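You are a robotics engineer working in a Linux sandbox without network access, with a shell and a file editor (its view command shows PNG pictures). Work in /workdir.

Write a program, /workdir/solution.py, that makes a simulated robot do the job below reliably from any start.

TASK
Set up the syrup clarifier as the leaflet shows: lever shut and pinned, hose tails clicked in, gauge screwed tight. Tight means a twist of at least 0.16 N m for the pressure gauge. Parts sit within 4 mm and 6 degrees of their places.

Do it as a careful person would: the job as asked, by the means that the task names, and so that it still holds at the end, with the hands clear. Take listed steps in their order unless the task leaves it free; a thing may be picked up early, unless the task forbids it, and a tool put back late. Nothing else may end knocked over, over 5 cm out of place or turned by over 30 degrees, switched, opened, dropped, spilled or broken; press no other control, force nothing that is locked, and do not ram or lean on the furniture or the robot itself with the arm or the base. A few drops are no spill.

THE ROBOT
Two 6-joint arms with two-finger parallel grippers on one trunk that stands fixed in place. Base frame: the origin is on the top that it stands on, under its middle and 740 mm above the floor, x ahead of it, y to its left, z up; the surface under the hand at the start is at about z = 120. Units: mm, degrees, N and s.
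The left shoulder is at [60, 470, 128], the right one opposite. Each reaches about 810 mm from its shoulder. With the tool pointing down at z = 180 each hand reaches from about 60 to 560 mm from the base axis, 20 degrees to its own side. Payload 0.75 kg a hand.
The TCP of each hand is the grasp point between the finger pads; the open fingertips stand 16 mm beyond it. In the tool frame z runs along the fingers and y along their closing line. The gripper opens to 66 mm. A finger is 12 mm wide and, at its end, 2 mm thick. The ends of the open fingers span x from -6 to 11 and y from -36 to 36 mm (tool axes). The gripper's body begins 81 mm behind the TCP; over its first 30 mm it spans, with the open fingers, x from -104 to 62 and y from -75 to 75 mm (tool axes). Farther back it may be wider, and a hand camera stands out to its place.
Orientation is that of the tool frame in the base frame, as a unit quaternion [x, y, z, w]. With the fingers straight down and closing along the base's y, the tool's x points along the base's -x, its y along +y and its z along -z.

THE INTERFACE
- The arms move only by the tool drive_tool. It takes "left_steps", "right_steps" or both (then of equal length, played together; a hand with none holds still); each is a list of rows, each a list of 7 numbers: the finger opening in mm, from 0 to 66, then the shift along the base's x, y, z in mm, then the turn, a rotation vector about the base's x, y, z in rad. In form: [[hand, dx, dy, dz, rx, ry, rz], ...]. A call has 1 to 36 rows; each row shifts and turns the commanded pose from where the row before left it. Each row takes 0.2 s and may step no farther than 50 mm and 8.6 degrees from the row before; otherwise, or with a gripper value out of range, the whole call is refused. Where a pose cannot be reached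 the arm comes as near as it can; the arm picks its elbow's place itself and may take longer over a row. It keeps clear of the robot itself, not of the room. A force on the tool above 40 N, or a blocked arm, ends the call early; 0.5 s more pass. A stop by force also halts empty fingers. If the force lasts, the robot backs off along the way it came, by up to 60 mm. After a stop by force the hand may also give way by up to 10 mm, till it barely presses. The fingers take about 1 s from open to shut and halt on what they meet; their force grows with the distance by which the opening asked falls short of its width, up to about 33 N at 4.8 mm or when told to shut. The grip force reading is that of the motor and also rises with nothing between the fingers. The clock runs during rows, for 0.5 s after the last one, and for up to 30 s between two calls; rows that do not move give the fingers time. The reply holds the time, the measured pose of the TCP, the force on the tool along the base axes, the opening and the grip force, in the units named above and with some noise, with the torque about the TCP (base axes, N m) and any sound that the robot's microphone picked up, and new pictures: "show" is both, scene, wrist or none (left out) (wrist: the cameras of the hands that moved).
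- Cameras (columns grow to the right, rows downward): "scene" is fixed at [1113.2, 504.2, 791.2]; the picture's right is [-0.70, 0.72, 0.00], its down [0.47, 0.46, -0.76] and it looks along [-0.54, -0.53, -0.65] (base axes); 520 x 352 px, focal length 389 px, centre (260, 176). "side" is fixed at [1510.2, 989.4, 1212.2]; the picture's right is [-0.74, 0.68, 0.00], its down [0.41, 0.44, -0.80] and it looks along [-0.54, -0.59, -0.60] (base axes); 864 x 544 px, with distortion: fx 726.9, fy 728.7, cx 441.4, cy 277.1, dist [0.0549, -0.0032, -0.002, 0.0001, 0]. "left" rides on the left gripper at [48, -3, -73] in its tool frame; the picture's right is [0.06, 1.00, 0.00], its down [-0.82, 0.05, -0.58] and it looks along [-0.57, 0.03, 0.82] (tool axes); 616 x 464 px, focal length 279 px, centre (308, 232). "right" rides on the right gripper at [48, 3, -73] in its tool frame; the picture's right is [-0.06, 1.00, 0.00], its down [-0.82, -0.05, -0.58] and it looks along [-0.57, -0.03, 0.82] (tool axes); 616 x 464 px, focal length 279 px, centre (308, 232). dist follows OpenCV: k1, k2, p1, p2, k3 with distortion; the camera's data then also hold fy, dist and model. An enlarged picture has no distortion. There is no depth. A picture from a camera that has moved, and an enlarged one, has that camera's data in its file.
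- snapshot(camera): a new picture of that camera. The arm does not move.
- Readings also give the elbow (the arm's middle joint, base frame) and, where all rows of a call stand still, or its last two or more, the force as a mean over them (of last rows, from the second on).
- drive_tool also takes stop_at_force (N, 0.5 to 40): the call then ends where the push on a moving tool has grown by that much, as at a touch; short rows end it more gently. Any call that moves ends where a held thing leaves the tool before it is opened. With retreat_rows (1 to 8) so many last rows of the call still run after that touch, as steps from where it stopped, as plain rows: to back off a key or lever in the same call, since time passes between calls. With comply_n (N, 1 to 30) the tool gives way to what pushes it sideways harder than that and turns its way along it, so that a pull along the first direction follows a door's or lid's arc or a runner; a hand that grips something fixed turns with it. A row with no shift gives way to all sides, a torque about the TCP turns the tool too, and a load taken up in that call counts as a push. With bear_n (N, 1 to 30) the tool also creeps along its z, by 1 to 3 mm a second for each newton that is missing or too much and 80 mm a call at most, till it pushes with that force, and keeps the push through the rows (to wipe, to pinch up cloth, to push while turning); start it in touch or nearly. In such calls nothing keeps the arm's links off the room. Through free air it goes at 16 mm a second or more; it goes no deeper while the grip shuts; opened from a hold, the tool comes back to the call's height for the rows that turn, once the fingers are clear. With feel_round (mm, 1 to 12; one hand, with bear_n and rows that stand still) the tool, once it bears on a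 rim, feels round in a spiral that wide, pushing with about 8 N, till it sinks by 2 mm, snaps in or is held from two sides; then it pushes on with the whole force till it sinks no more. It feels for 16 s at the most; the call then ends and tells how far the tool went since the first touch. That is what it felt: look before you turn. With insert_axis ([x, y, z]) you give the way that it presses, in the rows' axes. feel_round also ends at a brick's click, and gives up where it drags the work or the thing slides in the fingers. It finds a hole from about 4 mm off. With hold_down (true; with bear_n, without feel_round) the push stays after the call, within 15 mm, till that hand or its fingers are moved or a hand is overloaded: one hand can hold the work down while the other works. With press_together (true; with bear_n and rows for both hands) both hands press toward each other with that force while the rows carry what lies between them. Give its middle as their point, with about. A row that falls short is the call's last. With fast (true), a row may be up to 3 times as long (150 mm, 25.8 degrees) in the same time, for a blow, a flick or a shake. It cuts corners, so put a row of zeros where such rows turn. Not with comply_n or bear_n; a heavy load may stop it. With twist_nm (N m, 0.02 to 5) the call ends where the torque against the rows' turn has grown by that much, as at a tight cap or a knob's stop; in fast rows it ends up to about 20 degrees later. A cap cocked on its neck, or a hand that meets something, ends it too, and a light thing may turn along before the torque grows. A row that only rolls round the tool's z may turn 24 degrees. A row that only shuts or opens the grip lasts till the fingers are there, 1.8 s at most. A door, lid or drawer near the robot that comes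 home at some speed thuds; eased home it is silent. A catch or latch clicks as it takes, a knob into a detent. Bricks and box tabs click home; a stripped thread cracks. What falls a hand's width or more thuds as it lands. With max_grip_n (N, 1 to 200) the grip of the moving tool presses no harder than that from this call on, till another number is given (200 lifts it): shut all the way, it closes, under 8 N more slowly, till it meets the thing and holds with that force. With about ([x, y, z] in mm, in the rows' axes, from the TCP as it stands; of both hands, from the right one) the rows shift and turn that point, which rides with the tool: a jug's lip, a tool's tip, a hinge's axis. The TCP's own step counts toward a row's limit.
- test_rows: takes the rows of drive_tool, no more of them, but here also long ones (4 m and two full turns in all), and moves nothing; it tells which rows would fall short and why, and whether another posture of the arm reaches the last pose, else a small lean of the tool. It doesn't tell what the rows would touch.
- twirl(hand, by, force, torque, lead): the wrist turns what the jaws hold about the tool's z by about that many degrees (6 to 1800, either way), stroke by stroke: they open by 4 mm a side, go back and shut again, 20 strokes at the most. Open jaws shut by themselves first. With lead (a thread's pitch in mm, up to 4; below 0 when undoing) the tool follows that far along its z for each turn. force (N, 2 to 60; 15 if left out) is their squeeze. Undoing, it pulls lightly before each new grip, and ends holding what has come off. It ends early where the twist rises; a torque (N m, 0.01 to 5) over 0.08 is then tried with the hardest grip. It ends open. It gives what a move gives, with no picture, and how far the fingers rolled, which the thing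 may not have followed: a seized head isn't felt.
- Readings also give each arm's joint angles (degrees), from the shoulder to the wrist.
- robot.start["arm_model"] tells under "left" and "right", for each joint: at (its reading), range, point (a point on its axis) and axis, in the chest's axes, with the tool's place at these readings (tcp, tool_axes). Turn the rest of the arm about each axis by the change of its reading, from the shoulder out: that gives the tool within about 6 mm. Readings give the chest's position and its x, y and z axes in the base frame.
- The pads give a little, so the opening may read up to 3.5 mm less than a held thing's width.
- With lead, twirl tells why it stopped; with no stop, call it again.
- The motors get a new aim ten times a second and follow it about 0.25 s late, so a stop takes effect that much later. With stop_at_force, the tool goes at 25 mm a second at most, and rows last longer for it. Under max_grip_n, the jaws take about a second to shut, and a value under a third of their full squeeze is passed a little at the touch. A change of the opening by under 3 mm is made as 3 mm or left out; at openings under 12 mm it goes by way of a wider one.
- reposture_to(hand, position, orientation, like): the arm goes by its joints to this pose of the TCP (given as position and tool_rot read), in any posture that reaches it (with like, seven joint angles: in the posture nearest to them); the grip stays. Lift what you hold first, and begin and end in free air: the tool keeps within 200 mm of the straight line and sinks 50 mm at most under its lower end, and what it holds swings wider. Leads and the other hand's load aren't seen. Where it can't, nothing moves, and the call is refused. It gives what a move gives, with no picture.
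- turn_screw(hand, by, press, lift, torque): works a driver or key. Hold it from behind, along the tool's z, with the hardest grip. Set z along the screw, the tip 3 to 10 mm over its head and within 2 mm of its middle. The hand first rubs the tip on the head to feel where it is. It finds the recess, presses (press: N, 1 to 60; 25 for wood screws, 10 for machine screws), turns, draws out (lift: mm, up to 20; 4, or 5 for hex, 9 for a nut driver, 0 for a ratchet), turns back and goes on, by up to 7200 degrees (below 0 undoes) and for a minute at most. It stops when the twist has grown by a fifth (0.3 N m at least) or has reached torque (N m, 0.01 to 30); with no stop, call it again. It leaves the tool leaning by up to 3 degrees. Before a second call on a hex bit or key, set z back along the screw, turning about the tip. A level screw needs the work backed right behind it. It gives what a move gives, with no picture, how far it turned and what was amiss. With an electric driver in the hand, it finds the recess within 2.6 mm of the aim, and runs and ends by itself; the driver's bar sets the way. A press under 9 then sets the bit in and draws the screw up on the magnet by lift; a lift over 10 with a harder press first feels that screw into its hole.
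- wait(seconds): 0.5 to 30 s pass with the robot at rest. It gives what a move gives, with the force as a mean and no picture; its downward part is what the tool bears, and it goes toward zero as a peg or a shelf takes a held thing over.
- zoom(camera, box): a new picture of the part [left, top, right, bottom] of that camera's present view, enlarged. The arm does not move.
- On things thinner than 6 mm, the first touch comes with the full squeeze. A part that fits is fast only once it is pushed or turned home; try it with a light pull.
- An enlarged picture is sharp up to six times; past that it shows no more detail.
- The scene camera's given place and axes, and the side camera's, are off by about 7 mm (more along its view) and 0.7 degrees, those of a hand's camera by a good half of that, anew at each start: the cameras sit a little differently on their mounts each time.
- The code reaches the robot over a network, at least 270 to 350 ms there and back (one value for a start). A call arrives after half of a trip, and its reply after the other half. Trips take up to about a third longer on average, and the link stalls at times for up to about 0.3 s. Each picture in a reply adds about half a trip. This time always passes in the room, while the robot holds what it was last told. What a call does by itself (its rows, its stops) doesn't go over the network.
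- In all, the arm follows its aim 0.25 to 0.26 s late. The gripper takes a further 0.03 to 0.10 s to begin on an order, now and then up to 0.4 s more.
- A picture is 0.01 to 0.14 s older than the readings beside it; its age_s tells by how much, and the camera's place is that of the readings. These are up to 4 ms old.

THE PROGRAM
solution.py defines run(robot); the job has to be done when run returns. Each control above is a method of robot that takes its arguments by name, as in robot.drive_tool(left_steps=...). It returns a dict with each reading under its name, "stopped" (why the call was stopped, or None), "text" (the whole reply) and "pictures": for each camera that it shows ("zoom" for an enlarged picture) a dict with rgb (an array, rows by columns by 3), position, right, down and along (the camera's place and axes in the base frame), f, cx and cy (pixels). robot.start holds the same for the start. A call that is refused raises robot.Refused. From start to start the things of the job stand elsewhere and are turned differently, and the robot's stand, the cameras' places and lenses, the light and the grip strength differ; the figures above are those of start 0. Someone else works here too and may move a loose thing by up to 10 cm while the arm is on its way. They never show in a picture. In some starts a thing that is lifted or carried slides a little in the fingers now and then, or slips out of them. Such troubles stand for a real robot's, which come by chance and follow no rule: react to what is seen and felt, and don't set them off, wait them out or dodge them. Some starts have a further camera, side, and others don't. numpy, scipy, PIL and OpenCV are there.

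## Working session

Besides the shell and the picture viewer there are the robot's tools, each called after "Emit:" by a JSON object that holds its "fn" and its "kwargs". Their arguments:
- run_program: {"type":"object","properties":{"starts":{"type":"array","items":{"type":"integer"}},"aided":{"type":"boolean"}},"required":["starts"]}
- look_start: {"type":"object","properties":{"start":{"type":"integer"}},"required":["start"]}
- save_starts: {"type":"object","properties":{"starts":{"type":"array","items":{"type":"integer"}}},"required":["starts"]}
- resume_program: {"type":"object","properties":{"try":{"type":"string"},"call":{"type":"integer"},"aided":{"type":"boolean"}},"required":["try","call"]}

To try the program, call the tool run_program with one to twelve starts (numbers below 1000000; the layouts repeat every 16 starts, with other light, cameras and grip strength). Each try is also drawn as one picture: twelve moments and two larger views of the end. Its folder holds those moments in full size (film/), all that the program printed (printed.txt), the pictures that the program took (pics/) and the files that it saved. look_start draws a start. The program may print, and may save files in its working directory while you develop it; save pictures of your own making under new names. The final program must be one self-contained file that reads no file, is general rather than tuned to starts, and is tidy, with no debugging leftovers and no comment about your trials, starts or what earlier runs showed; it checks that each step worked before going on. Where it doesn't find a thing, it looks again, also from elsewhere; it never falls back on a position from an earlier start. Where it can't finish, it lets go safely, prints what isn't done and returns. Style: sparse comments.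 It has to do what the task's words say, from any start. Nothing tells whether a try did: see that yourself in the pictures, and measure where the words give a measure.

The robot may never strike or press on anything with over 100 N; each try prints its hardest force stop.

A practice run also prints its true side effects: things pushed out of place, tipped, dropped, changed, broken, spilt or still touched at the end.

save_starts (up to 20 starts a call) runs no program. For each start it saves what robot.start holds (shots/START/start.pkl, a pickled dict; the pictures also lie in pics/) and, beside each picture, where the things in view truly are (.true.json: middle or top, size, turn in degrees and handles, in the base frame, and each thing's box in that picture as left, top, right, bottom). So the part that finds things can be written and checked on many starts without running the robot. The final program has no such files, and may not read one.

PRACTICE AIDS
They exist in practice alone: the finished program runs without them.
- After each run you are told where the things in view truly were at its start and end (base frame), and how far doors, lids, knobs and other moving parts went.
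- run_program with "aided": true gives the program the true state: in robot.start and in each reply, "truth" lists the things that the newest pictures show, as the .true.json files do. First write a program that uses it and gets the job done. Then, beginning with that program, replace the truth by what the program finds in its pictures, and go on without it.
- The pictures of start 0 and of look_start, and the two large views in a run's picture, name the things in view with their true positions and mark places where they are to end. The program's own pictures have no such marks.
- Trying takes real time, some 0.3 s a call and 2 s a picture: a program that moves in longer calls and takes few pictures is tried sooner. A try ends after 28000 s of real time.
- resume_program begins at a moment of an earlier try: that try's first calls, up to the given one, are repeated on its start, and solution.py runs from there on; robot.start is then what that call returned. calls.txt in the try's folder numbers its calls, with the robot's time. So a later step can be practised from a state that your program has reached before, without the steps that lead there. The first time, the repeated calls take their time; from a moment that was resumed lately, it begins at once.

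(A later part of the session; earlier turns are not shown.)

```bash
cd /workdir; cat src/d_arms.py src/h_plates.py; tail -32 runs/037_start64/trace.txt | cut -c1-200
```

```text
# ---------------------------------------------------------------- arms

SHOULDERS = {'left': np.array([60.0, 470.0, 128.0]), 'right': np.array([60.0, -470.0, 128.0])}
UPPER_ARM, CRANK, FOREARM = np.hypot(300, 60), np.degrees(np.arctan2(60, 300)), 300.0
STIFFNESS = np.array([80, 255, 227, 60, 60, 10.5])
PINCH = np.array([3.5, 0, 10])


class Trouble(Exception):
    """A step did not work."""


def upper_arm(side, q):
    return at(*SHOULDERS[side]) @ rz(q[0]) @ ry(q[1])


def forearm(side, q):
    return upper_arm(side, q) @ at(60, 0, 300) @ ry(q[2])


def forward(side, q):
    return forearm(side, q) @ at(z=FOREARM) @ rz(q[3]) @ ry(q[4]) @ rz(q[5]) @ at(z=200)


def inverse(side, T):
    w = T[:3, 3] - 200 * T[:3, 2] - SHOULDERS[side]
    bend = np.arccos(np.clip((w @ w - UPPER_ARM ** 2 - FOREARM ** 2) / (2 * UPPER_ARM * FOREARM), -1, 1))
    lift = np.arctan2(norm(w[:2]), w[2]) - np.arctan2(FOREARM * np.sin(bend), UPPER_ARM + FOREARM * np.cos(bend))
    q = [bearing(w), np.degrees(lift) - CRANK, np.degrees(bend) + CRANK]
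    M = (rz(q[0]) @ ry(q[1] + q[2])).T[:3, :3] @ T[:3, :3]
    return np.array(q + [bearing(M[:2, 2]), tilt_of(M), bearing((-M[2, 0], M[2, 1]))])


def strain(side, T):
    """Zero for an easy posture, one at the limit of what the arm should do."""
    q = inverse(side, T)
    reach = norm(T[:3, 3] - 200 * T[:3, 2] - SHOULDERS[side])
    spans = [(reach, 545, 592), (-reach, -280, -200), (q[1], 50, 65), (abs(q[3]), 80, 150),
             (q[4], 100, 120), (-q[4], -30, -14), (abs(q[5]), 140, 168)]
    return max(0, *((value - easy) / (limit - easy) for value, easy, limit in spans))


class Calibration:
    """A Kalman filter over the joints' offsets, the cameras' mounts and the places of the large things."""
    PARTS = {'left': slice(0, 6), 'left camera': slice(6, 12), 'right': slice(12, 18), 'right camera': slice(18, 24),
             'scene camera': slice(24, 30), 'press': slice(30, 33), 'rack': slice(33, 36), 'tray': slice(36, 39)}

    def __init__(self, start):
        arm = [1.2, 0.6, 0.7, 2, 2, 2.5] + [4, 4, 5, 0.45, 0.45, 0.45]
        self.x, self.P = np.zeros(39), spread_of(*arm, *arm, 8, 8, 14, 0.8, 0.8, 0.8, *[1] * 9)
        self.mounts = {s: inv(read_pose(start, s)) @ View(s, start['pictures'][s]).given for s in SHOULDERS}

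    def __getitem__(self, name):
        return self.x[self.PARTS[name]]

    def tool(self, view, x):
        q = inverse(view.camera, view.given @ inv(self.mounts[view.camera]))
        return forward(view.camera, q + x[self.PARTS[view.camera]])

    def camera(self, view, x):
        base = self.tool(view, x) @ self.mounts[view.camera] if view.camera in SHOULDERS else view.given
        return base @ twist(x[self.PARTS[view.camera + ' camera']])

    def seen(self, view, name, x):
        return inv(self.camera(view, x)) @ (self.tool(view, x) if name == 'fingers' else flat(*x[self.PARTS[name]]))

    def loosen(self, name, mm, degrees, place=None):
        k = self.PARTS[name]
        self.P[k, k] += spread_of(mm, mm, degrees)
        if place is not None:
            self.x[k] = place[0, 3], place[1, 3], yaw_of(place)

    def slopes(self, view, name):
        back = inv(self.seen(view, name, self.x))
        return np.array([untwist(back @ self.seen(view, name, self.x + e)) for e in np.eye(39) * 0.01]).T / 0.01

    def spread(self, view, name):
        J = self.slopes(view, name)
        return J @ self.P @ J.T + spread_of(0.5, 0.5, 0.5, 0.15, 0.15, 0.15)

    def update(self, view, name, seen, information):
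        """Takes in a pose seen from a camera; a large surprise means that the thing was moved."""
        noise = np.linalg.inv(information + 1e-4 * np.eye(6)) + spread_of(0.45, 0.45, 0.45, 0.13, 0.13, 0.1)
        J, miss = self.slopes(view, name), untwist(inv(self.seen(view, name, self.x)) @ seen)
        surprise = lambda: miss @ np.linalg.solve(J @ self.P @ J.T + noise, miss)
        if surprise() > 25 and name != 'fingers':
            self.loosen(name, 3, 1)
        if surprise() > 60:
            return False
        start = self.x
        for _ in range(2):
            J, miss = self.slopes(view, name), untwist(inv(self.seen(view, name, self.x)) @ seen)
            gain = self.P @ J.T @ np.linalg.inv(J @ self.P @ J.T + noise)
            self.x = start + gain @ (miss + J @ (self.x - start))
        rest = np.eye(39) - gain @ J
        self.P = rest @ self.P @ rest.T + gain @ noise @ gain.T
        return True


def read_pose(readings, side):
    T = at(*readings[side + '_position'])
    T[:3, :3] = Rotation.from_quat(readings[side + '_tool_rot']).as_matrix()
    return T


class Arm:
    """One arm, in true poses: it allows for the joints' offsets, play and sag."""

    def __init__(self, cell, side):
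        self.cell, self.side = cell, side
        self.command, self.opening, self.load, self.held = at(), 66.0, None, 0.0
        self.halt()

    @property
    def joints(self):
        return inverse(self.side, read_pose(self.cell.readings, self.side)) + self.cell.calibration[self.side]

    @property
    def pose(self):
        return forward(self.side, self.joints)

    @property
    def width(self):
        return self.cell.readings[self.side + '_width']

    @property
    def force(self):
        return np.array(self.cell.readings[self.side + '_ft_force'])

    def radial(self, point):
        return bearing(np.asarray(point)[:2] - SHOULDERS[self.side][:2])

    def elbow_room(self, T, obstacles, limit):
        q = inverse(self.side, T)
        gap = clearance(UPPER_ARM_SHAPE, upper_arm(self.side, q), obstacles, limit)
        return clearance(FOREARM_SHAPE, forearm(self.side, q), obstacles, gap)

    def step(self, q):
        self.play = np.clip(self.play + (q - self.aim) / 0.15, -1, 1)
        self.aim = q
        out = norm((apply(forward(self.side, q), (0, 0, -110)) - SHOULDERS[self.side])[:2]) / 600
        play = np.array([0.12, 0.2 + 0.6 * out, 0.3, 0.2, 0.2, 0.2])
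        sag = np.array([0, 1.5 * out - 0.15, 0.45, 0, 0, 0])
        T = forward(self.side, q - self.cell.calibration[self.side] + play * self.play - sag + self.trim)
        step = np.r_[T[:3, 3] - self.command[:3, 3], np.radians(untwist(T @ inv(self.command))[3:])]
        self.command = T
        return step

    def lead(self, force, point=PINCH):
        """How far the command has to lie beyond the joints for that point of the tool to push with this force."""
        here = apply(forward(self.side, self.aim), point)
        torque = [(apply(forward(self.side, self.aim + e), point) - here) @ force for e in np.eye(6) * 0.01]
        return np.clip(np.degrees(np.array(torque) / np.radians(0.01) / 1000 / STIFFNESS), -5, 5)

    def halt(self):
        self.aim, self.play, self.trim, self.adrift = self.joints, np.zeros(6), np.zeros(6), True
        self.step(self.aim)

    def anchor(self):
        """Rows are relative and a stop shifts their base; in free air this makes the command known again."""
        self.cell.call('reposture_to', hand=self.side, position=self.command[:3, 3].tolist(),
                       orientation=Rotation.from_matrix(self.command[:3, :3]).as_quat().tolist())
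        self.adrift = False

    def line(self, T, step=10.0, start=None):
        start = forward(self.side, self.aim) if start is None else start
        x = untwist(inv(start) @ T)
        n = int(max(norm(x[:3]), norm(x[3:]) * 5) / step) + 1
        return [inverse(self.side, start @ twist(x * (i + 1) / n)) for i in range(n)]

    def sweep(self, corners, step=28.0):
        """Joint waypoints through the corners, slower at both ends."""
        fine = np.concatenate([np.linspace(a, b, 16)[1:] for a, b in zip(corners, corners[1:])])
        fine = np.r_[corners[:1], fine]
        poses = [forward(self.side, q) for q in fine]
        steps = [untwist(inv(a) @ b) for a, b in zip(poses, poses[1:])]
        way = np.r_[0, np.cumsum([max(norm(x[:3]), norm(x[3:]) * 4.5) + 1e-6 for x in steps])]
        weights = np.ones(int(way[-1] / step) + 2)
        weights[[0, -1]] = 0.5
        marks = np.cumsum(weights) / weights.sum() * way[-1]
        return list(np.stack([np.interp(marks, way, fine[:, j]) for j in range(6)], 1))

    def move(self, T, step=10.0, **options):
        return self.cell.drive({self: self.line(T, step)}, **options)

    def settle(self, T, point=PINCH, within=0.8, tries=4):
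        """Trims the command till the given point of the tool lies where the pose T puts it."""
        goal = inverse(self.side, T)
        for _ in range(tries):
            miss = goal - self.joints
            if norm(apply(T, point) - apply(self.pose, point)) < within and np.abs(miss).max() < 1.0:
                break
            way = np.where(np.abs(miss) > (0.04, 0.15, 0.15, 0.15, 0.15, 0.15), np.sign(miss), self.play)
            self.trim += np.clip(0.8 * miss, -3, 3)
            self.aim, self.play = goal, way
            self.cell.drive({self: [goal]})
        return norm(apply(T, point) - apply(self.pose, point))

    def grip(self, opening, **options):
        self.cell.grip({self: opening}, **options)
        return self.width


# ---------------------------------------------------------------- the plates

CAM_FACE = 86.7


def plate_grips(tab):
    return [(tilt / 70, at(0, tab - 4, 8.5) @ leaning(-90, tilt) @ at(-3.5, 0, -16)) for tilt in np.arange(15, 63, 2.5)]


def hung(cell, x, z=0.0):
    """A plate's pose so high above its place at x; higher up it leans toward the right arm, which eases the reach."""
    lean = np.interp(z, (26, 88, 120), (0, 8, 14))
    return cell.frame('press') @ at(x, max(0, z - 95), 101) @ rx(-lean) @ at(z=PRESS_TOP + z - 101)


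def hanging(cell):
    """The plates in the press, from the head on."""
    names = [name for name, (shape, carrier, _) in cell.parts.items() if carrier == 'press' and shape in PLATES.values()]
    return sorted(names, key=lambda name: cell.parts[name][2][0, 3])


def close_up(cell):
    """Notes that the plates in the press are now face to face. Gives the length of the stack."""
    filled = 0
    for name in hanging(cell):
        half = cell.parts[name][0].high[0]
        cell.put(name, 'press', hung(cell, filled + half))
        filled += 2 * half
    return filled


def watch_stack(cell):
    P = cell.frame('press')
    avoid = [(Shape([box(-40, 130, -80, 200, 100, 420)], 20), P)]
    cell.watch(cell.left, apply(P, [(50, -50, 250), (50, 50, 250), (50, 0, 150), (0, 0, 135)]), 290, P[:3, :3] @ (-1, 0, -0.6), avoid)


def entry_for(cell, half):
    """Where a plate can go down behind the others, and where these end."""
    end = max([0] + [cell.parts[n][2][0, 3] + cell.parts[n][0].high[0] for n in hanging(cell)])
    return min(end + half + 12, (end + CAM_FACE) / 2), end


def shove(cell, name, z):
    """Pushes the stack up to the head with the plate in the hand."""
    arm = cell.right
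    X = hung(cell, close_up(cell) + cell.parts[name][0].high[0], z)
    arm.move(tool_for(cell, name, X), 3)
    trim, arm.trim = arm.trim, arm.trim + arm.lead(-3 * X[:3, 0])
    cell.drive({arm: [arm.aim] * 2})
    trace('  shoved', untwist(inv(X) @ cell.where(name)), arm.force)
    arm.trim = trim
    arm.move(tool_for(cell, name, X @ at(3)), 3)


def hang_plate(cell, name):
    """Lowers the plate in the right hand between the rails, closes up the stack with it, and hangs it as near as the fingers allow."""
    arm, half = cell.right, cell.parts[name][0].high[0]
    go = lambda x, z, step: arm.move(tool_for(cell, name, hung(cell, x, z)), step)
    cell.travel(arm, tool_for(cell, name, hung(cell, entry_for(cell, half)[0], 135)))
    for _ in range(3):
        x, end = entry_for(cell, half)
        view = cell.look('left', 'press')
        spot(cell, name, [view], spread_of(0.7, 2, 2, 3, 0.5, 0.5))
        shot(f'{name}a{cell.robot.n}', view, cell.things())
        go(x, 126, 5)
        arm.settle(tool_for(cell, name, hung(cell, x, 126)), apply(cell.parts[name][2], (0, 0, -100)), 1.2, 2)
        if lower(cell, arm, [hung(cell, x, z) for z in (95, 88, 57, 26)], 14) < 7:
            if hanging(cell):
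                shove(cell, name, 26)
            obstacles, nearest, farthest = cell.obstacles(arm), close_up(cell) + half + 2, CAM_FACE - half - 2
            places = sorted(itertools.product(np.arange(min(nearest, farthest - 1), farthest), (1, 4, 7)), key=lambda p: p[0] + 2 * p[1])
            free = lambda x, z: clearance(cell.hand(2 * half + 3), tool_for(cell, name, hung(cell, x, z)), obstacles, 1) > 0
            first, z = next((p for p in places if free(*p)), places[-1])
            for x in np.minimum(first + np.array([0, 3, 6]), farthest):
                go(x, 26, 4)
                short = lower(cell, arm, [hung(cell, x, z - 2)], 8)
                trace('hung', name, x, z, short, untwist(inv(hung(cell, x)) @ cell.where(name)))
                if short < 6:
                    return let_go(cell, arm, 2 * half + 5, 'press', hung(cell, x))
        arm.trim = np.zeros(6)
        for z in (88, 95, 135):
            go(x, z, 10)
    raise Trouble(f'the {name} does not go between the rails')


def choose_plate(cell, kind):
    """The next plate of that kind, and a grip on it."""
    half, tab, _ = PLATE_KINDS[kind]
    names = [n for n, (_, carrier, _) in cell.parts.items() if n.startswith(kind) and carrier != 'press']
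    name, x = names[-1 if kind == 'pad' else 0], entry_for(cell, half)[0]
    route = [at(z=115) @ cell.where(name)] + [hung(cell, x, z) for z in (135, 95, 57, 30)]
    cramp = lambda G: 1 - cell.right.elbow_room(hung(cell, x) @ G, [(LEAFLET, cell.where('leaflet'))], 14) / 14
    found = plan(cell, cell.right, name, plate_grips(tab), lambda G: [(cramp(G), route)], 2 * half + 6, 0.5)
    if not found:
        raise Trouble(f'the right hand finds no grip on the {name}')
    return name, found[0]


def hanging_pose(cell, name, view, carrier, x):
    """The plate's likeliest pose on the rails of the rack or the press near x, and its share of edges."""
    shape, others, top = cell.parts[name][0], cell.things(name), RACK_TOP if carrier == 'rack' else PRESS_TOP
    starts = [cell.frame(carrier) @ at(x + shift, 0, top) for shift in range(-40, 41, 4)]
    fits = [fit(shape, T, [view], spread_of(3, 2, 0.4, 0.4, 2, 2), others) for T in starts if clearance(shape, T, others, 0) > -3]
    return max(((T, share) for T, _, share in fits), key=lambda f: f[1], default=(None, 0.0))


def seek_plate(cell, name):
    """Finds a plate that got away: hanging on the nearest rails, else about where it was last."""
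    last = cell.where(name)
    cell.put(name, 'lost')
    carrier = min(('rack', 'press'), key=lambda c: norm(apply(inv(cell.frame(c)) @ last, (0, 0, 0))[:2] - (20, 0)))
    views = []
    for direction in ((0.3, 0.3, -1), (0.5, -0.3, -1)):
        cell.watch(cell.right, apply(last, [(0, 0, -30), (0, 0, 0)]), 240, direction, unlike=views)
        views.append(cell.look('right', carrier))
        T, share = hanging_pose(cell, name, views[-1], carrier, (inv(cell.frame(carrier)) @ last)[0, 3])
        trace('hanging', name, carrier, share, untwist(inv(cell.frame(carrier)) @ T) if share else '')
        if share > 0.65:
            shot(f'seek{name}{cell.robot.n}', views[-1], cell.things() + [(cell.parts[name][0], T)], 1)
            return cell.put(name, carrier, T)
    cell.put(name, None, last)
    if cell.refit(name, [cell.replace(view) for view in views], spread_of(6, 6, 8, 4, 4, 4), wide=True) < 0.5:
        cell.put(name, 'lost', last)
        raise Trouble(f'the {name} is not to be found')


def stack_plates(cell):
    arm = cell.right
    keep_in_reach(cell)
    for name, (shape, carrier, _) in list(cell.parts.items()):
        if shape in PLATES.values() and carrier not in ('rack', 'press'):
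            seek_plate(cell, name)
    watch_stack(cell)
    for kind in STACK[len(hanging(cell)):]:
        name, G = choose_plate(cell, kind)
        take(cell, arm, name, G, 2 * PLATE_KINDS[kind][0])
        arm.move(at(z=100) @ forward('right', arm.aim), 16)
        hang_plate(cell, name)
        view = cell.look('left', 'press')
        expect(cell, name, [view], spread_of(2, 1.5, 0.7, 0.5, 1.5, 1))
        shot(f'{name}b{cell.robot.n}', view, cell.things())
        X = inv(hung(cell, 0)) @ cell.where(name)
        if X[2, 3] > 3 or tilt_of(X) > 7:
            cell.put(name, None)
            raise Trouble(f'the {name} does not hang on the rails')
    cell.park(arm)


   turn 267.51 267.4 [ 0.21 -0.1   0.09] [-2.2 -4.5 -0.2] 39.8 []
   turn 255.51 255.42 [0.18 0.15 0.07] [-4.5 -5.1  0.2] 39.8 []
   turn 250.0 249.57 [ 0.28 -0.04  0.09] [-4.5 -5.9 -0.3] 39.8 []
   turn 327.17 327.3 [0.13 0.13 0.03] [ 7.6  5.5 -0.3] 19.0 []
   turn 315.17 315.21 [-0.09  0.25  0.08] [7.2 4.6 1. ] 19.0 []
   turn 303.17 303.43 [-0.11  0.3   0.07] [7.5 6.2 1.7] 19.0 []
   turn 291.17 291.12 [ 0.17 -0.07  0.  ] [10.4  8.  -5.5] 19.0 []
   turn 279.17 278.94 [0.11 0.14 0.06] [ 0.3 -0.5 -0.8] 19.0 []
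   turn 267.17 266.87 [0.2  0.04 0.06] [-3.  -3.5  0.3] 19.0 []
   turn 255.17 254.78 [ 0.21 -0.02  0.09] [-2.1 -5.6  0.2] 19.0 []
   turn 250.0 249.55 [ 0.16 -0.24  0.1 ] [-5.4 -6.8 -0.4] 19.0 []
   travel right False [-1.95  1.07  2.73]
observe press right False 3.99 0.68 [-0.58  1.38  0.11 -0.09 -0.1  -0.84]
observe press right False 4.0 0.7 [-0.1   0.12  0.17 -0.09 -0.14 -0.01]
refit gauge 0.95 [-0.04 -0.18 -1.02 -0.42  0.05  0.19]
gauge [  -0.15    0.1     0.57   -0.23    0.44 -110.65] False
   turn 327.34 327.22 [-0.06  0.39  0.07] [6.  3.4 1.1] 40.0 []
   turn 315.34 315.01 [0.   0.39 0.12] [7.  6.  0.4] 40.0 []
   turn 303.34 302.6 [0.33 0.28 0.18] [5.6 4.4 0.8] 40.0 []
   turn 291.34 290.77 [0.29 0.5  0.29] [6.9 5.8 0. ] 40.0 []
   turn 289.84 289.17 [0.54 0.18 0.29] [ 5.7  4.  -3.7] 40.0 []
   turn 288.34 287.72 [0.52 0.24 0.32] [ 1.7  1.  -3. ] 40.0 []
   turn 286.84 286.89 [0.47 0.43 0.54] [ 2.  -0.3 -0.7] 40.0 []
   turn 285.34 286.26 [0.43 0.23 0.67] [-1.3 -3.4 -0.4] 40.0 []
   turn 283.84 285.45 [0.38 0.18 0.7 ] [ 1.2 -1.  -0.5] 39.8 []
   travel right False [-1.39  2.73  1.55]
observe press right False 4.3 0.65 [ 0.06  1.31  0.69  0.07 -0.06 -0.25]
refit gauge 0.95 [ 0.11 -0.04  0.26 -0.57  0.11  2.45]
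gauge [  -0.12    0.01    0.83    0.04    0.83 -161.8 ] True
   travel right False [-0.67  2.13  1.78]
DONE 10 screwing the gauge tight 896 1764.0
CHECKPOINT 10 call 896 t 1764.0
```

```bash
cd /workdir; cat src/a_geometry.py | sed -n 60,212p; cat src/c_vision.py | sed -n 150,238p
```

```text
def untwist(T):
    return np.r_[T[:3, 3], Rotation.from_matrix(T[:3, :3]).as_rotvec(degrees=True)]


def wrap(degrees):
    return (degrees + 180) % 360 - 180


def bearing(v):
    return np.degrees(np.arctan2(v[1], v[0]))


def yaw_of(T):
    return bearing(T[:3, 0])


def tilt_of(T):
    return np.degrees(np.arccos(np.clip(T[2, 2], -1, 1)))


def norm(v):
    return np.linalg.norm(v, axis=-1)


def between(A, B, s):
    x = untwist(inv(A) @ B)
    return A @ twist(x * s)


def leaning(azimuth, tilt, roll=0.0):
    """Fingers down, leant toward the azimuth; with roll 0 the camera is on the lower side."""
    return rz(azimuth) @ ry(180 - tilt) @ rz(roll)


# ---------------------------------------------------------------- shapes


class Piece:
    """A convex solid between two polygons, or only the mouth of a hole."""

    def __init__(self, low, high, colour=None, smooth=False, solid=True):
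        self.low, self.high, self.colour, self.smooth, self.solid = low, high, colour, smooth, solid

    def moved(self, T):
        return Piece(apply(T, self.low), apply(T, self.high), self.colour, self.smooth, self.solid)


def moved(T, pieces):
    return [p.moved(T) for p in pieces]


def prism(outline, z0, z1, colour=None, top=None, **kind):
    lift = lambda xy, z: np.c_[np.array(xy, float), np.full(len(xy), float(z))]
    return Piece(lift(outline, z0), lift(outline if top is None else top, z1), colour, **kind)


def rectangle(x0, x1, y0, y1):
    return [(x0, y0), (x1, y0), (x1, y1), (x0, y1)]


def box(x0, x1, y0, y1, z0, z1, colour=None):
    return prism(rectangle(x0, x1, y0, y1), z0, z1, colour)


def rod(x, y, radius, z0, z1, colour=None, top=None, solid=True):
    a = np.arange(24) * np.pi / 12
    ring = np.c_[np.cos(a), np.sin(a)]
    return prism(ring * radius + (x, y), z0, z1, colour, ring * (top or radius) + (x, y), smooth=True, solid=solid)


def hole(x, y, radius, z):
    return rod(x, y, radius, z - 1, z, solid=False)


class Shape:
    """Pieces with points along their edges, for fitting to pictures and for clearance."""
    SIDES = 14

    def __init__(self, pieces, step=2.5):
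        self.pieces = pieces
        edges, planes = [], []
        for p in pieces:
            low2, high2 = np.roll(p.low, -1, 0), np.roll(p.high, -1, 0)
            side = np.cross(low2 - p.low, p.high - p.low)
            side /= norm(side)[:, None]
            up = np.cross(p.high[1] - p.high[0], p.high[2] - p.high[1])
            up = np.tile(up / norm(up), (len(side), 1))
            no = np.zeros((len(side), 1))
            edges.append(np.c_[p.high, high2, side, up, no, no + p.solid])
            if p.solid:
                edges.append(np.c_[p.low, low2, side, -up, no, no + 1])
                edges.append(np.c_[p.low, p.high, side, np.roll(side, 1, 0), no + p.smooth, no + 1])
                k = 2 if len(side) > 12 else 1
                out = np.cross(np.roll(p.low, -k, 0) - p.low, p.high - p.low)[::k]
                out = np.r_[out / norm(out)[:, None], up[:1], -up[:1]]
                faces = np.c_[out, (out * np.r_[p.low[::k], p.high[:1], p.low[:1]]).sum(1)]
                planes.append(faces[np.arange(self.SIDES) % len(faces)])
        self.planes = np.concatenate(planes).astype(np.float32)
        edges = np.concatenate(edges)
        span = edges[:, 3:6] - edges[:, :3]
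        count = np.maximum(1, np.round(norm(span) / step)).astype(int)
        e, span = np.repeat(edges, count, 0), np.repeat(span, count, 0)
        points = e[:, :3] + span * np.concatenate([(np.arange(n) + 0.5) / n for n in count])[:, None]
        a, b, smooth = e[:, 6:9], e[:, 9:12], e[:, 12] > 0
        in1, in2, in3 = (self.distance(points + 0.4 * v) < 0 for v in (a - b, b - a, a + b))
        keep = np.where(smooth, ~in3, (~in1 & ~in2) | ((in1 ^ in2) & in3)) | (e[:, 13] == 0)
        self.points, self.along = points[keep], (span / norm(span)[:, None])[keep]
        self.face1, self.face2, self.smooth = a[keep], b[keep], smooth[keep]
        self.skin = self.points[np.unique((self.points // 5).astype(int), axis=0, return_index=True)[1]]
        self.low, self.high = points.min(0), points.max(0)
        self.middle, self.radius = (self.low + self.high) / 2, norm(self.high - self.low) / 2

    def within(self, radius):
        """Keeps only the edges near the origin."""
        near = norm(self.points) < radius
        for name in ('points', 'along', 'face1', 'face2', 'smooth'):
            setattr(self, name, getattr(self, name)[near])
        return self

    def distance(self, points):
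        d = points.astype(np.float32) @ self.planes[:, :3].T - self.planes[:, 3]
        return d.reshape(len(points), len(self.planes) // self.SIDES, self.SIDES).max(2).min(1)

    def hides(self, eye, points, margin):
        room = self.planes[:, 3] + np.float32(margin) - self.planes[:, :3] @ eye.astype(np.float32)
        rate = (points - eye).astype(np.float32) @ self.planes[:, :3].T
        rate[np.abs(rate) < 1e-6] = 1e-6
        t = (room / rate).reshape(len(points), len(self.planes) // self.SIDES, self.SIDES)
        enters = (rate < 0).reshape(t.shape)
        return (np.where(enters, t, 0).max(2) < np.minimum(np.where(enters, 1, t).min(2), 1)).any(1)

    def visible(self, eye):
        f1, f2 = (((eye - self.points) * f).sum(1) > 0 for f in (self.face1, self.face2))
        i = np.flatnonzero(np.where(self.smooth, f1 ^ f2, f1 | f2))
        return i[~self.hides(eye, self.points[i], -0.4)]


def clearance(shape, T, others, limit=25.0):
    """The least gap between a shape and the table or the others, up to the limit."""
    least = min(limit, apply(T, shape.skin)[:, 2].min())
    for other, U in others:
        V = inv(U) @ T
        if norm(apply(V, shape.middle) - other.middle) > shape.radius + other.radius + least:
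            continue
        for a, b, W in ((shape, other, V), (other, shape, inv(V))):
            points = apply(W, a.skin)
            near = max(least, 0)
            points = points[((points > b.low - near) & (points < b.high + near)).all(1)]
            if len(points):
                least = min(least, b.distance(points).min())
    return float(least)


    return best


def align(shape, T, view, spread, others=(), reach=40, count=3):
    """First matches in one view: outlines of poses drawn from the spread are slid over the picture."""
    i, u, normal = view.outline(shape, T, others)
    if len(i) < 12:
        return [T]
    k = some(len(i), 300)
    points, u, bins = shape.points[i[k]], u[k], direction_bin(normal[k, 0], normal[k, 1])
    maps, matches = [np.pad(e, reach + 80) for e in edge_scores(view.image)], []
    for x in np.random.RandomState(0).multivariate_normal(np.zeros(6), spread, 48) * np.linspace(0, 1, 48)[:, None] ** 0.5:
        v = view.project(apply(T @ twist(x), points))
        v = np.clip(v + (u - v).mean(0), -79, view.size + 78)
        score = sum(maps[b][y:y + 2 * reach + 1, x:x + 2 * reach + 1] for (x, y), b in zip(v.round().astype(int) + 80, bins))
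        y, x = np.unravel_index(score.argmax(), score.shape)
        matches.append((score[y, x], v + (x - reach, y - reach)))
    chosen, poses, prior = [], [], np.linalg.inv(spread)
    for _, v in sorted(matches, key=lambda m: -m[0]):
        if len(chosen) < count and all(norm(v - w).mean() > 7 for w in chosen):
            chosen.append(v)
            U = T
            for _ in range(4):
                miss = (v - view.project(apply(U, points))).T.ravel()
                J = np.concatenate([view.slopes(U, points, np.tile(e, (len(points), 1))) for e in np.eye(2)])
                U = U @ twist(np.linalg.solve(J.T @ J / len(J) + prior, J.T @ miss / len(J) - prior @ untwist(inv(T) @ U)))
            poses.append(U)
    return poses


def slide(shape, poses, views, span, step=1.25, others=()):
    """Shifts each pose through a cube to where it best meets the edges in all views. Gives the results, best first."""
    grid = np.mgrid[-span:span + 0.1:step, -span:span + 0.1:step, -span:span + 0.1:step].reshape(3, -1).T
    middle, layers = np.mean([apply(T, shape.middle) for T in poses], 0), []
    grid = grid[grid[:, 2] + middle[2] > -5]
    for view in views:
        shifts = np.round(view.project(middle + grid) - view.project(middle)).astype(int)
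        reach = min(np.abs(shifts).max(), 90)
        layers.append((view, [np.pad(e, reach + 80) for e in edge_scores(view.image)], reach, np.clip(shifts + reach, 0, 2 * reach)))
    found = []
    for T in poses:
        total = np.where(grid[:, 2] + apply(T, shape.skin)[:, 2].min() > -3, 0.0, -9.0)
        for view, maps, reach, shifts in layers:
            _, u, normal = view.outline(shape, T, others)
            k = some(len(u), 160)
            corners = zip(u[k].round().astype(int) + 80, direction_bin(normal[k, 0], normal[k, 1]))
            if len(k) > 12:
                total += sum(maps[b][y:y + 2 * reach + 1, x:x + 2 * reach + 1] for (x, y), b in corners)[shifts[:, 1], shifts[:, 0]] / len(k)
        found.append((total.max(), at(*grid[total.argmax()]) @ T))
    return [T for _, T in sorted(found, key=lambda f: -f[0])]


def fit(shape, T, views, spread, others=(), radii=(8, 6, 4, 3, 2.5)):
    """Refines a pose by the edges in the views. Gives it, the information on it, and the share of edges met."""
    start, prior = T, np.linalg.inv(spread)
    for radius in radii:
        rows = []
        for view in views:
            i, u, normal = view.outline(shape, T, others)
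            if len(i):
                rows.append(np.c_[view.slopes(T, shape.points[i], normal), np.stack(view.edges(u, normal, radius), 1)])
        if sum(map(len, rows)) < 12:
            return start, np.zeros((6, 6)), 0.0
        rows = np.concatenate(rows)
        J, miss, weight = rows[:, :6], rows[:, 6], rows[:, 7] / radius ** 2 * 2
        x, sofar = np.zeros(6), untwist(inv(start) @ T)
        for _ in range(5):
            w = weight / (1 + ((miss - J @ x) / (0.3 * radius)) ** 2) ** 2
            information = J.T @ (J * w[:, None])
            x = np.linalg.solve(information + prior, J.T @ (w * miss) - prior @ sofar)
        T = T @ twist(x)
    return T, information, float(np.mean((np.abs(miss - J @ x) < 0.4 * radii[-1]) & (weight > 0)))


def best_fit(shape, starts, *arguments):
    return max((fit(shape, T, *arguments) for T in starts), key=lambda found: found[2])


def spread_of(*deviations):
    return np.diag(np.square(np.array(deviations, float)))


def pivoted(spread, point):
    """The same spread, with its turns about the point."""
    J = np.eye(6)
    J[:3, 3:] = np.radians(np.cross(np.eye(3), point))
    return J @ spread @ J.T
```

```bash
cd /workdir; cat src/f_press.py src/g_pan.py src/j_lever.py
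```

```text
# ---------------------------------------------------------------- bringing the press within reach

OUTLINES = {'press': [(-95, -100), (143, -100), (165, 40), (143, 75), (-95, 75)], 'rack': rectangle(-150, 150, -78.5, 78.5),
            'tray': rectangle(-146, 45.4, -111, 111), 'leaflet': rectangle(-210, 210, -96.5, 96.5), 'pan': rectangle(-33, 33, -78, 75)}


def outline_of(name, T):
    return np.array(OUTLINES[name]) @ T[:2, :2].T + T[:2, 3]


def gaps(outline, others, places):
    """The least gap, seen from above, between the other convex outlines and this one at each place."""
    least = np.inf
    for other in others:
        sides = np.r_[np.roll(outline, 1, 0) - outline, other - np.roll(other, 1, 0)]
        axes = sides[:, ::-1] * (-1, 1) / norm(sides)[:, None]
        least = np.minimum(least, ((other @ axes.T).min(0) - (outline @ axes.T).max(0) - places @ axes.T).max(-1))
    return least


def press_at(x, y, yaw):
    return flat(x, y, yaw) @ inv(at(*PRESS_MIDDLE))


def place_of(T):
    return np.r_[apply(T, PRESS_MIDDLE)[:2], yaw_of(T)]


# Points of the press with the distance from a shoulder up to which the work there is easy, and a weight.
REACH_FOR_STACK = [('left', (200, -175), 545, 1), ('right', (70, 164), 490, 1.2), ('right', (174, 40), 675, 1),
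                   ('left', PORT, 660, 0.5), ('right', PORT, 540, 0.3)]
STACK_YAWS = range(100, 131, 3)
REACH_FOR_PLUGS = [('left', PORT, 640, 1), ('right', PORT, 525, 1), ('left', SOCKETS['red'], 640, 1)]
PLUG_YAWS = range(70, 131, 3)

# Where the press can be pinched: the point, the direction of the closing line and the thickness.
HANDLES = [*(((x, y, 103), 90, 7.4) for x in (24, 52, 80, 116) for y in (-58, 58)),
           *(((x, 0, 120), 90, 33) for x in (-74, -54)), *(((-16, y, 125), 0, 32) for y in (-56, -34, 34, 56)),
           ((138.5, 42, 110), 0, 7.5), ((138.5, -64, 113), 0, 7.5), ((118.3, -36, 126), 0, 48)]


def neighbours(cell):
    return [outline_of(name, cell.where(name)) for name in ('rack', 'tray', 'leaflet')]


def awkwardness(needs, places, yaw):
    return sum(weight * np.maximum(0, norm(places + apply(press_at(0, 0, yaw), (*point, 0))[:2] - SHOULDERS[side][:2]) - easy) ** 2
               for side, point, easy, weight in needs)


def best_place(cell, needs, yaws):
    now, others = place_of(cell.frame('press')), neighbours(cell)
    places = np.mgrid[370:600:3, -130:100:3].reshape(2, -1).T
    options = []
    for yaw in yaws:
        tight = np.maximum(0, 10 - gaps(outline_of('press', press_at(0, 0, yaw)), others, places))
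        cost = awkwardness(needs, places, yaw) + 30 * tight ** 2 + 1.5 * norm(places - now[:2]) + 2 * abs(wrap(yaw - now[2]))
        options.append((cost.min(), *places[cost.argmin()], yaw))
    return np.array(min(options)[1:], float)


def press_way(cell, goal):
    """Places (x, y, yaw) some 8 mm apart that lead the press to the goal, clear of its neighbours."""
    start, others, scale = place_of(cell.frame('press')), neighbours(cell), np.array([1, 1, 2.1])
    goal = np.r_[goal[:2], start[2] + wrap(goal[2] - start[2])]
    count = int(norm((goal - start) * scale) / 16) + 3

    def faults(x):
        way = np.vstack([start, x.reshape(-1, 3), goal])
        room = np.array([[gaps(outline_of('press', press_at(0, 0, p[2])), [o], p[:2]) for o in others] for p in way[1:-1]])
        return np.r_[(np.diff(way, axis=0) * scale).ravel(), 2 * np.maximum(0, 10 - room).ravel(), 0.5 * np.maximum(0, way[:, 0] - 550)]

    way = np.vstack([start, least_squares(faults, np.linspace(start, goal, count)[1:-1].ravel(), diff_step=1e-3, max_nfev=25).x.reshape(-1, 3), goal])
    length = np.r_[0, np.cumsum(norm(np.diff(way, axis=0) * scale))]
    marks = np.linspace(0, length[-1], int(length[-1] / 8) + 2)
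    return np.stack([np.interp(marks, length, way[:, j]) for j in range(3)], 1)


def choose_handles(cell, way):
    """A hold for each hand, far apart, that lasts as far along the way as can be. Gives them and that length."""
    poses, press = [press_at(*p) for p in way[::2]], [(cell.whole('press'), at(z=0))]
    around, options = cell.things('press'), {}
    for arm in (cell.left, cell.right):
        options[arm] = []
        for (point, closing, thick), tilt, cant, roll in itertools.product(HANDLES, range(-60, 61, 15), (0, -18, 18), (0, 180)):
            G = at(*point) @ leaning(closing + 90, tilt) @ rx(cant) @ rz(roll)
            strains = list(itertools.takewhile(lambda s: s < 0.9, (strain(arm.side, P @ G) for P in poses)))
            if strains and strain(arm.side, poses[0] @ G @ at(z=-40)) < 1 and min(
                    clearance(cell.hand(thick + 16), G @ at(z=z), press) for z in (0, -20)) > 2:
                clear = lambda k: cell.room(arm, poses[k] @ G, around, thick + 16) > 10
                last = len(list(itertools.takewhile(clear, range(len(strains)))))
                if last > 1 or last == len(poses):
                    options[arm].append((G, thick, last, np.mean(strains[:last]) + abs(cant) / 12))

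    def merit(pair):
        (A, _, last_a, strain_a), (B, _, last_b, strain_b) = pair
        apart = norm(A[:2, 3] - B[:2, 3])
        return min(last_a, last_b, 9) + min(apart, 200) / 12 + min(0, apart - 135) / 5 - 1.5 * (strain_a + strain_b)

    for a, b in sorted(itertools.product(*options.values()), key=merit, reverse=True):
        if min(clearance(cell.hand(a[1] + 16), a[0] @ at(z=z), [(cell.hand(b[1] + 16), b[0] @ at(z=z))]) for z in (0, -40)) > 15:
            return {cell.left: a[:2], cell.right: b[:2]}, min(len(way), 2 * min(a[2], b[2]))
    raise Trouble('the hands find no hold on the press')


def drag(cell, holds, way):
    """Both hands take some of the press's weight and slide it along the way."""
    for arm, (G, thick) in holds.items():
        cell.travel(arm, cell.frame('press') @ G @ at(z=-40), thick + 16)
    cell.drive({arm: arm.line(cell.frame('press') @ G) for arm, (G, _) in holds.items()})
    cell.grip({arm: 0 for arm in holds})
    trace('held', [(arm.width, thick) for arm, (_, thick) in holds.items()])
    held = {arm: inv(cell.frame('press')) @ arm.pose for arm in holds}

    def felt():
        (a, b), (c, d) = [G[:3, 3] for G in held.values()], [arm.pose[:3, 3] for arm in held]
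        return flat(*(c + d)[:2] / 2, bearing(d - c) - bearing(b - a)) @ at(*-(a + b)[:2] / 2)

    if all(arm.width > thick - 4.5 for arm, (_, thick) in holds.items()):
        for places in [way[:1], *np.array_split(way[1:], len(way) // 3 + 1), way[-1:], way[-1:]]:
            ways = {arm: [inverse(arm.side, at(z=9) @ press_at(*p) @ G) for p in places for _ in range(2)] for arm, G in held.items()}
            stopped = cell.drive(ways) if len(places) else None
            trace('drag', places[-1:], place_of(felt()), *[np.r_[arm.force, arm.aim[0] - arm.joints[0], arm.trim[0], arm.width] for arm in held])
            if stopped:
                break
            for arm in held:
                lag = arm.aim[0] - arm.joints[0]
                arm.trim[0] = np.clip(arm.trim[0] + 1.5 * lag, -4.5 - lag, 4.5 - lag)
    cell.relax(*holds)
    cell.calibration.loosen('press', 3, 2, felt())
    cell.grip({arm: thick + 16 for arm, (_, thick) in holds.items()})
    cell.drive({arm: arm.line(arm.pose @ at(z=-45)) for arm in holds})


def bring_press(cell, needs, yaws):
    goal = best_place(cell, needs, yaws)
    for _ in range(8):
        off = place_of(cell.frame('press')) - goal
        trace('press off', goal, off)
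        if norm(off[:2]) < 12 and abs(wrap(off[2])) < 4.5:
            return
        way = press_way(cell, goal)
        holds, length = choose_handles(cell, way)
        drag(cell, holds, way[:length])
        for arm in holds:
            cell.park(arm)
        cell.relocate('press')


def keep_in_reach(cell):
    """Brings the press back if it has been pushed well away."""
    off = place_of(cell.frame('press')) - best_place(cell, REACH_FOR_STACK, STACK_YAWS)
    trace('in reach', off)
    if norm(off[:2]) > 35 or abs(wrap(off[2])) > 14:
        bring_press(cell, REACH_FOR_STACK, STACK_YAWS)


# ---------------------------------------------------------------- the drip pan

TAB_GRIPS = [(abs(tilt - 35) / 200 + roll / 900, at(0, -76.7, 27) @ leaning(azimuth, tilt, roll) @ at(z=-8))
             for azimuth in (0, 180) for tilt in range(0, 66, 5) for roll in (0, 180)]
WALL_GRIPS = [(0.6 + abs(y + 10) / 100 + tilt / 200 + roll / 900,
               at(x, y, 3.5 + 8.5 * np.sin(np.radians(tilt)) * (0.2 if roll else 1)) @ leaning(azimuth, tilt, roll) @ at(z=-16))
              for x in (-32.7, 32.7) for y in (-45, -10, 25) for azimuth in (-90, 90) for tilt in range(0, 51, 10) for roll in (0, 180)]


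def pan_at(cell, x, y, z, yaw=0):
    """The pan's pose with the middle of its nose at this point of the press."""
    return cell.frame('press') @ at(x, y, z) @ rz(yaw) @ at(y=-75.4)


def pan_routes(cell):
    """Ways in over the guide's rim; a pan that is part way in already only needs their end."""
    nose = apply(inv(cell.frame('press')) @ cell.where('pan'), (0, 75.4, 0))
    first = 2 if 10 < nose[0] < 75 and -90 < nose[1] < 70 else 0
    return [((10 - end) / 60 + yaw / 300 + (turned + 45) / 50,
             [pan_at(cell, *point) for point in ((42, -92, 125, yaw), (42, -92, 24, yaw), (40, turned, 22), (37, end, 20), (36.6, end, 6.5))[first:]])
            for yaw in (15, 30, 45) for turned in (-45, -30) for end in (10, 0, -10, -20)]


def pan_places(cell):
    """Routes that lay the pan out of the press's way, turned so that the left hand can take its tab from the side, best first."""
    wanted = [G @ at(z=z) for _, G in TAB_GRIPS if -0.84 < G[0, 2] < -0.7 and G[2, 0] < 0 for z in (0, -45)]
    routes = resting_places(cell, 'pan', [rz(yaw) for yaw in range(135, 226, 15)])
    return sorted(((max(strain('left', route[-1] @ G) for G in wanted), route) for route in routes), key=lambda r: r[0])[:25]


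def stage_pan(cell):
    if not set_aside(cell, 'pan', TAB_GRIPS + WALL_GRIPS, pan_places(cell), 2):
        raise Trouble('the left hand finds no grip on the pan')


def lay_pan(cell, G, route):
    """Sets the pan down with its nose in the guide, while the right hand's camera watches."""
    arm, P = cell.left, cell.frame('press')
    avoid = [(shape, Y @ U) for Y in route for shape, U in ((cell.hand(12), G), (PAN, at()))]
    route = [inv(P) @ Y for Y in route]
    cell.watch(cell.right, apply(P, [(38, y, 25) for y in (-150, -110, -70, -30, 0)]), 320, P[:3, :3] @ (0.15, 0, -1), avoid, 35)
    take(cell, arm, 'pan', G, 2.6)
    spot(cell, 'pan', [cell.picture('left')], LOOSE_SPREAD)
    if len(route) > 3:
        cell.travel(arm, tool_for(cell, 'pan', cell.frame('press') @ route.pop(0)))
    for Y in route:
        view = cell.look('right', 'press')
        spot(cell, 'pan', [view], spread_of(1.5, 1.5, 1.5, 2.5, 1, 1))
        shot(f'laypan{cell.robot.n}', view, cell.things(), 1)
        T = tool_for(cell, 'pan', cell.frame('press') @ Y)
        stopped = arm.move(T, 6)
        miss = arm.settle(T, within=1.5, tries=2)
        trace('   lay', miss, untwist(inv(cell.frame('press') @ Y) @ cell.where('pan')), arm.force)
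        if stopped or miss > 8:
            raise Trouble('the pan caught on its way in')
    let_go(cell, arm, 12, 'press')
    cell.park(cell.right)


def see_pan(cell):
    """The pan's pose against its place in the press."""
    P = cell.frame('press')
    cell.watch(cell.left, apply(cell.where('pan'), [(0, -77, 30), (0, -40, 10)]), 220, P[:3, :3] @ (-0.5, 0.5, -1))
    view = cell.look('left', 'press')
    if not spot(cell, 'pan', [view], spread_of(2, 3, 1, 2, 1, 2)):
        seek(cell, 'pan')
    shot(f'seepan{cell.robot.n}', view, cell.things(), 1)
    trace('pan at', untwist(inv(cell.frame('press') @ PAN_HOME) @ cell.where('pan')))
    return inv(cell.frame('press') @ PAN_HOME) @ cell.where('pan')


def choose_push(cell, y):
    """A finger's stance behind the tab and the opening that let it push the pan farthest from y. Gives them and that end."""
    arm, home, obstacles, options = cell.left, cell.frame('press') @ PAN_HOME, cell.obstacles(cell.left, 'pan'), []
    for azimuth, tilt, roll in itertools.product(range(150, 211, 10), range(20, 71, 10), (0, 20, -20, 40, -45, -90)):
        for opening in (0, 66) if roll > -45 else (0,):
            G = at(0, -78, 18) @ leaning(azimuth, tilt, roll) @ at(-3.5, opening / 2, -16)
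            if strain('left', home @ at(y=y - 18) @ G) < 1:
                back = next(d for d in itertools.count() if clearance(cell.hand(opening), at(y=-d, z=200) @ G, [(PAN, at(z=200))], 1) > 0)
                G = at(y=0.5 - back) @ G
                options.append((max(strain('left', home @ at(y=v) @ G) for v in (0, y - 12)) + back / 30, G, opening))
    for end in np.arange(0, y + 1, -12):
        for cost, G, opening in sorted(options, key=lambda o: o[0]):
            if cost < 1.5 and all(cell.room(arm, home @ at(y=v) @ G, obstacles, opening, 5) > 4 for v in (end + 2, (end + y) / 2, y - 12)):
                trace('push', G[:3, 3], G[:3, 2], cost, opening, end)
                return G, opening, end
    raise Trouble('the left hand finds no room to push the pan')


def push_pan(cell, y):
    """A finger pushes the tab toward the back stop."""
    arm, home = cell.left, cell.frame('press') @ PAN_HOME
    G, opening, end = choose_push(cell, y)
    start = home @ at(y=y - 12) @ G
    cell.travel(arm, start @ at(z=-45), opening)
    arm.move(start, 8)
    arm.settle(start, within=1.5, tries=2)
    arm.move(home @ at(y=end + 1) @ G, 4)
    arm.trim = arm.trim + arm.lead(4 * home[:3, 1])
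    cell.drive({arm: [arm.aim] * 2})
    trace('pushed', apply(inv(home), arm.pose[:3, 3]) - G[:3, 3])
    cell.put('pan', 'press', home @ at(y=min(0, apply(inv(home), arm.pose[:3, 3])[1] - G[1, 3])))
    arm.trim = np.zeros(6)
    arm.move(home @ at(y=end - 14) @ G, 7)
    arm.move(home @ at(y=end - 14) @ G @ at(z=-45), 10)


def slide_pan(cell):
    keep_in_reach(cell)
    for _ in range(7):
        if cell.parts['pan'][1] == 'press':
            X = see_pan(cell)
        else:
            seek(cell, 'pan')
            X = inv(cell.frame('press') @ PAN_HOME) @ cell.where('pan')
        in_guide = abs(apply(X, (0, 75, 0))[0]) < 7 and X[1, 3] > -100 and abs(yaw_of(X)) < 12
        if in_guide and X[1, 3] > -2.5 and tilt_of(X) < 3.5:
            return cell.put('pan', 'press', cell.frame('press') @ PAN_HOME)
        routes = pan_routes(cell)
        found = None if in_guide and tilt_of(X) < 3.5 else plan(cell, cell.left, 'pan', TAB_GRIPS, lambda G: routes, 12)
        if found:
            lay_pan(cell, *found)
        elif in_guide:
            push_pan(cell, X[1, 3])
        else:
            stage_pan(cell)
    raise Trouble('the pan does not go home')


# ---------------------------------------------------------------- the lever


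def lever_at(cell, angle):
    return cell.frame('press') @ at(*PIVOT) @ rz(angle)


def see_lever(cell):
    """The lever's angle, as the left hand's camera finds it."""
    for direction in ((0.2, -0.2, -1), (0.6, -0.1, -1)):
        marks = apply(cell.frame('press'), [(105, 0, 139), (105, -70, 139), (170, 0, 139)])
        cell.watch(cell.left, marks, 210, direction)
        view = cell.look('left', 'press')
        red, top = colour_score(view.image, 'red'), [(x, y, 139) for x in range(0, 70, 5) for y in (-7, 0, 7)]
        redness = lambda a: cv2.remap(red, view.project(apply(lever_at(cell, a), top))[None].astype(np.float32), None, cv2.INTER_LINEAR).mean()
        cell.put('lever', 'press', lever_at(cell, max(np.arange(LEVER_SHUT - 3, LEVER_OPEN + 3), key=redness)))
        if cell.observe(view, 'press') and cell.refit('lever', [view], spread_of(0.4, 0.4, 0.4, 0.05, 0.05, 4)) > 0.4:
            angle = yaw_of(cell.parts['lever'][2])
            cell.put('lever', 'press', lever_at(cell, angle))
            shot(f'lever{angle:.0f}', view, cell.things(), 1)
            return angle
    raise Trouble('the lever is not to be seen')


KNOB_GRIPS = [(tilt / 150, at(KNOB, 0, 156) @ leaning(azimuth, tilt, roll) @ at(z=-4))
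              for tilt in range(5, 76, 10) for azimuth in range(0, 360, 15) for roll in (0, 180)]
RESTS = {'left': [(130, -30, 127.8), (130, -41, 127.8)], 'right': [(-16, 0, 129.4), (-16, 20, 129.4), (-45, 0, 129.4)]}


def choose_rest(cell, arm, hands):
    """The pose in which the shut fingers best hold the press down, clear of the other hand's poses, or None."""
    P, obstacles, options = cell.frame('press'), cell.things(), []
    for point, aside, tilt, roll in itertools.product(RESTS[arm.side], range(-60, 61, 20), range(0, 46, 5), (0, 45, -45, 90, -90)):
        point = apply(P, point) + (0, 0, 5 * np.sin(np.radians(tilt)))
        T = at(*point) @ leaning(arm.radial(point) + aside, tilt, roll) @ at(-3.5, 0, -16)
        effort = max(strain(arm.side, at(z=z) @ T) for z in (0, 40))
        if effort < 0.9:
            options.append((effort + tilt / 40 + abs(aside) / 200 + abs(roll) / 400, inv(P) @ T))
    free = lambda T: cell.room(arm, T, hands, 0, 15) >= 15 and cell.room(arm, at(z=8) @ T, obstacles, 0, 4) >= 4
    return next((B for _, B in sorted(options, key=lambda o: o[0]) if free(P @ B) and free(at(z=40) @ P @ B)), None)


def choose_swing(cell, arm, helper, angle, end):
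    arc = [lever_at(cell, a) for a in np.linspace(angle, end, 5)]
    for G, _ in itertools.islice(plans(cell, arm, 'lever', KNOB_GRIPS, lambda G: [(0, arc)], 36, 2.5), 4):
        B = choose_rest(cell, helper, [(cell.hand(22), X @ G) for X in arc[::2]])
        if B is not None:
            return G, B
    raise Trouble(f'the {arm.side} hand finds no grip on the lever')


def swing_lever(cell, arm, helper, angle, end, stride, most):
    """One hand holds the press down; the other turns the lever, pushing harder where it sticks."""
    cell.park(helper)
    G, B = choose_swing(cell, arm, helper, angle, end)
    trace('rest', B[:3, 3], B[:3, 2])
    cell.travel(arm, cell.where('lever') @ G @ at(z=-45), 44)
    arm.move(cell.where('lever') @ G, 7)
    arm.grip(0)
    cell.travel(helper, at(z=40) @ cell.frame('press') @ B, 0)
    helper.move(at(z=-3) @ cell.frame('press') @ B, 7)
    knob, force, held = apply(inv(G), (KNOB, 0, 156)), 0, helper.joints
    while arm.width > 15 and force <= most and angle > end + 4:
        target = max(angle - stride, end)
        push = -force * lever_at(cell, (angle + target) / 2)[:3, 1]
        arm.trim, helper.trim = arm.lead(push, knob), helper.lead(-0.4 * push - (0, 0, min(16 + force, 28)))
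        cell.drive({helper: [held] * 2})
        stopped = cell.drive({arm: [inverse(arm.side, lever_at(cell, a) @ G) for a in np.linspace(angle, target, 5)[1:]]})
        last, angle = angle, bearing(apply(inv(lever_at(cell, 0)) @ arm.pose, knob))
        trace('lever', target, angle, force, 'F', arm.force @ lever_at(cell, angle)[:3, :3], helper.force @ lever_at(cell, angle)[:3, :3], apply(inv(lever_at(cell, angle)) @ arm.pose, knob), helper.pose[:3, 3] - forward(helper.side, held)[:3, 3], arm.width)
        if stopped or norm(helper.pose[:3, 3] - forward(helper.side, held)[:3, 3]) > 12:
            break
        force = force + 3 if last - angle < 4 else max(0, force + min(0, angle - target - 2))
    cell.relax(arm, helper)
    cell.put('lever', 'press', lever_at(cell, angle))
    helper.move(at(z=45) @ helper.pose)
    cell.park(helper)
    let_go(cell, arm, 44)
    cell.park(cell.right)


def shut_lever(cell):
    keep_in_reach(cell)
    for tried in range(5):
        angle = see_lever(cell)
        trace('lever at', angle, place_of(cell.frame('press')))
        if angle < LEVER_SHUT + 2.2:
            return close_up(cell)
        if angle > LEVER_OPEN - 6:
            swing_lever(cell, cell.right, cell.left, angle, angle - 18, 2, 30)
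        else:
            swing_lever(cell, cell.left, cell.right, angle, LEVER_SHUT - 7, 12, 3 + 3 * tried)
    raise Trouble('the lever does not shut')
```

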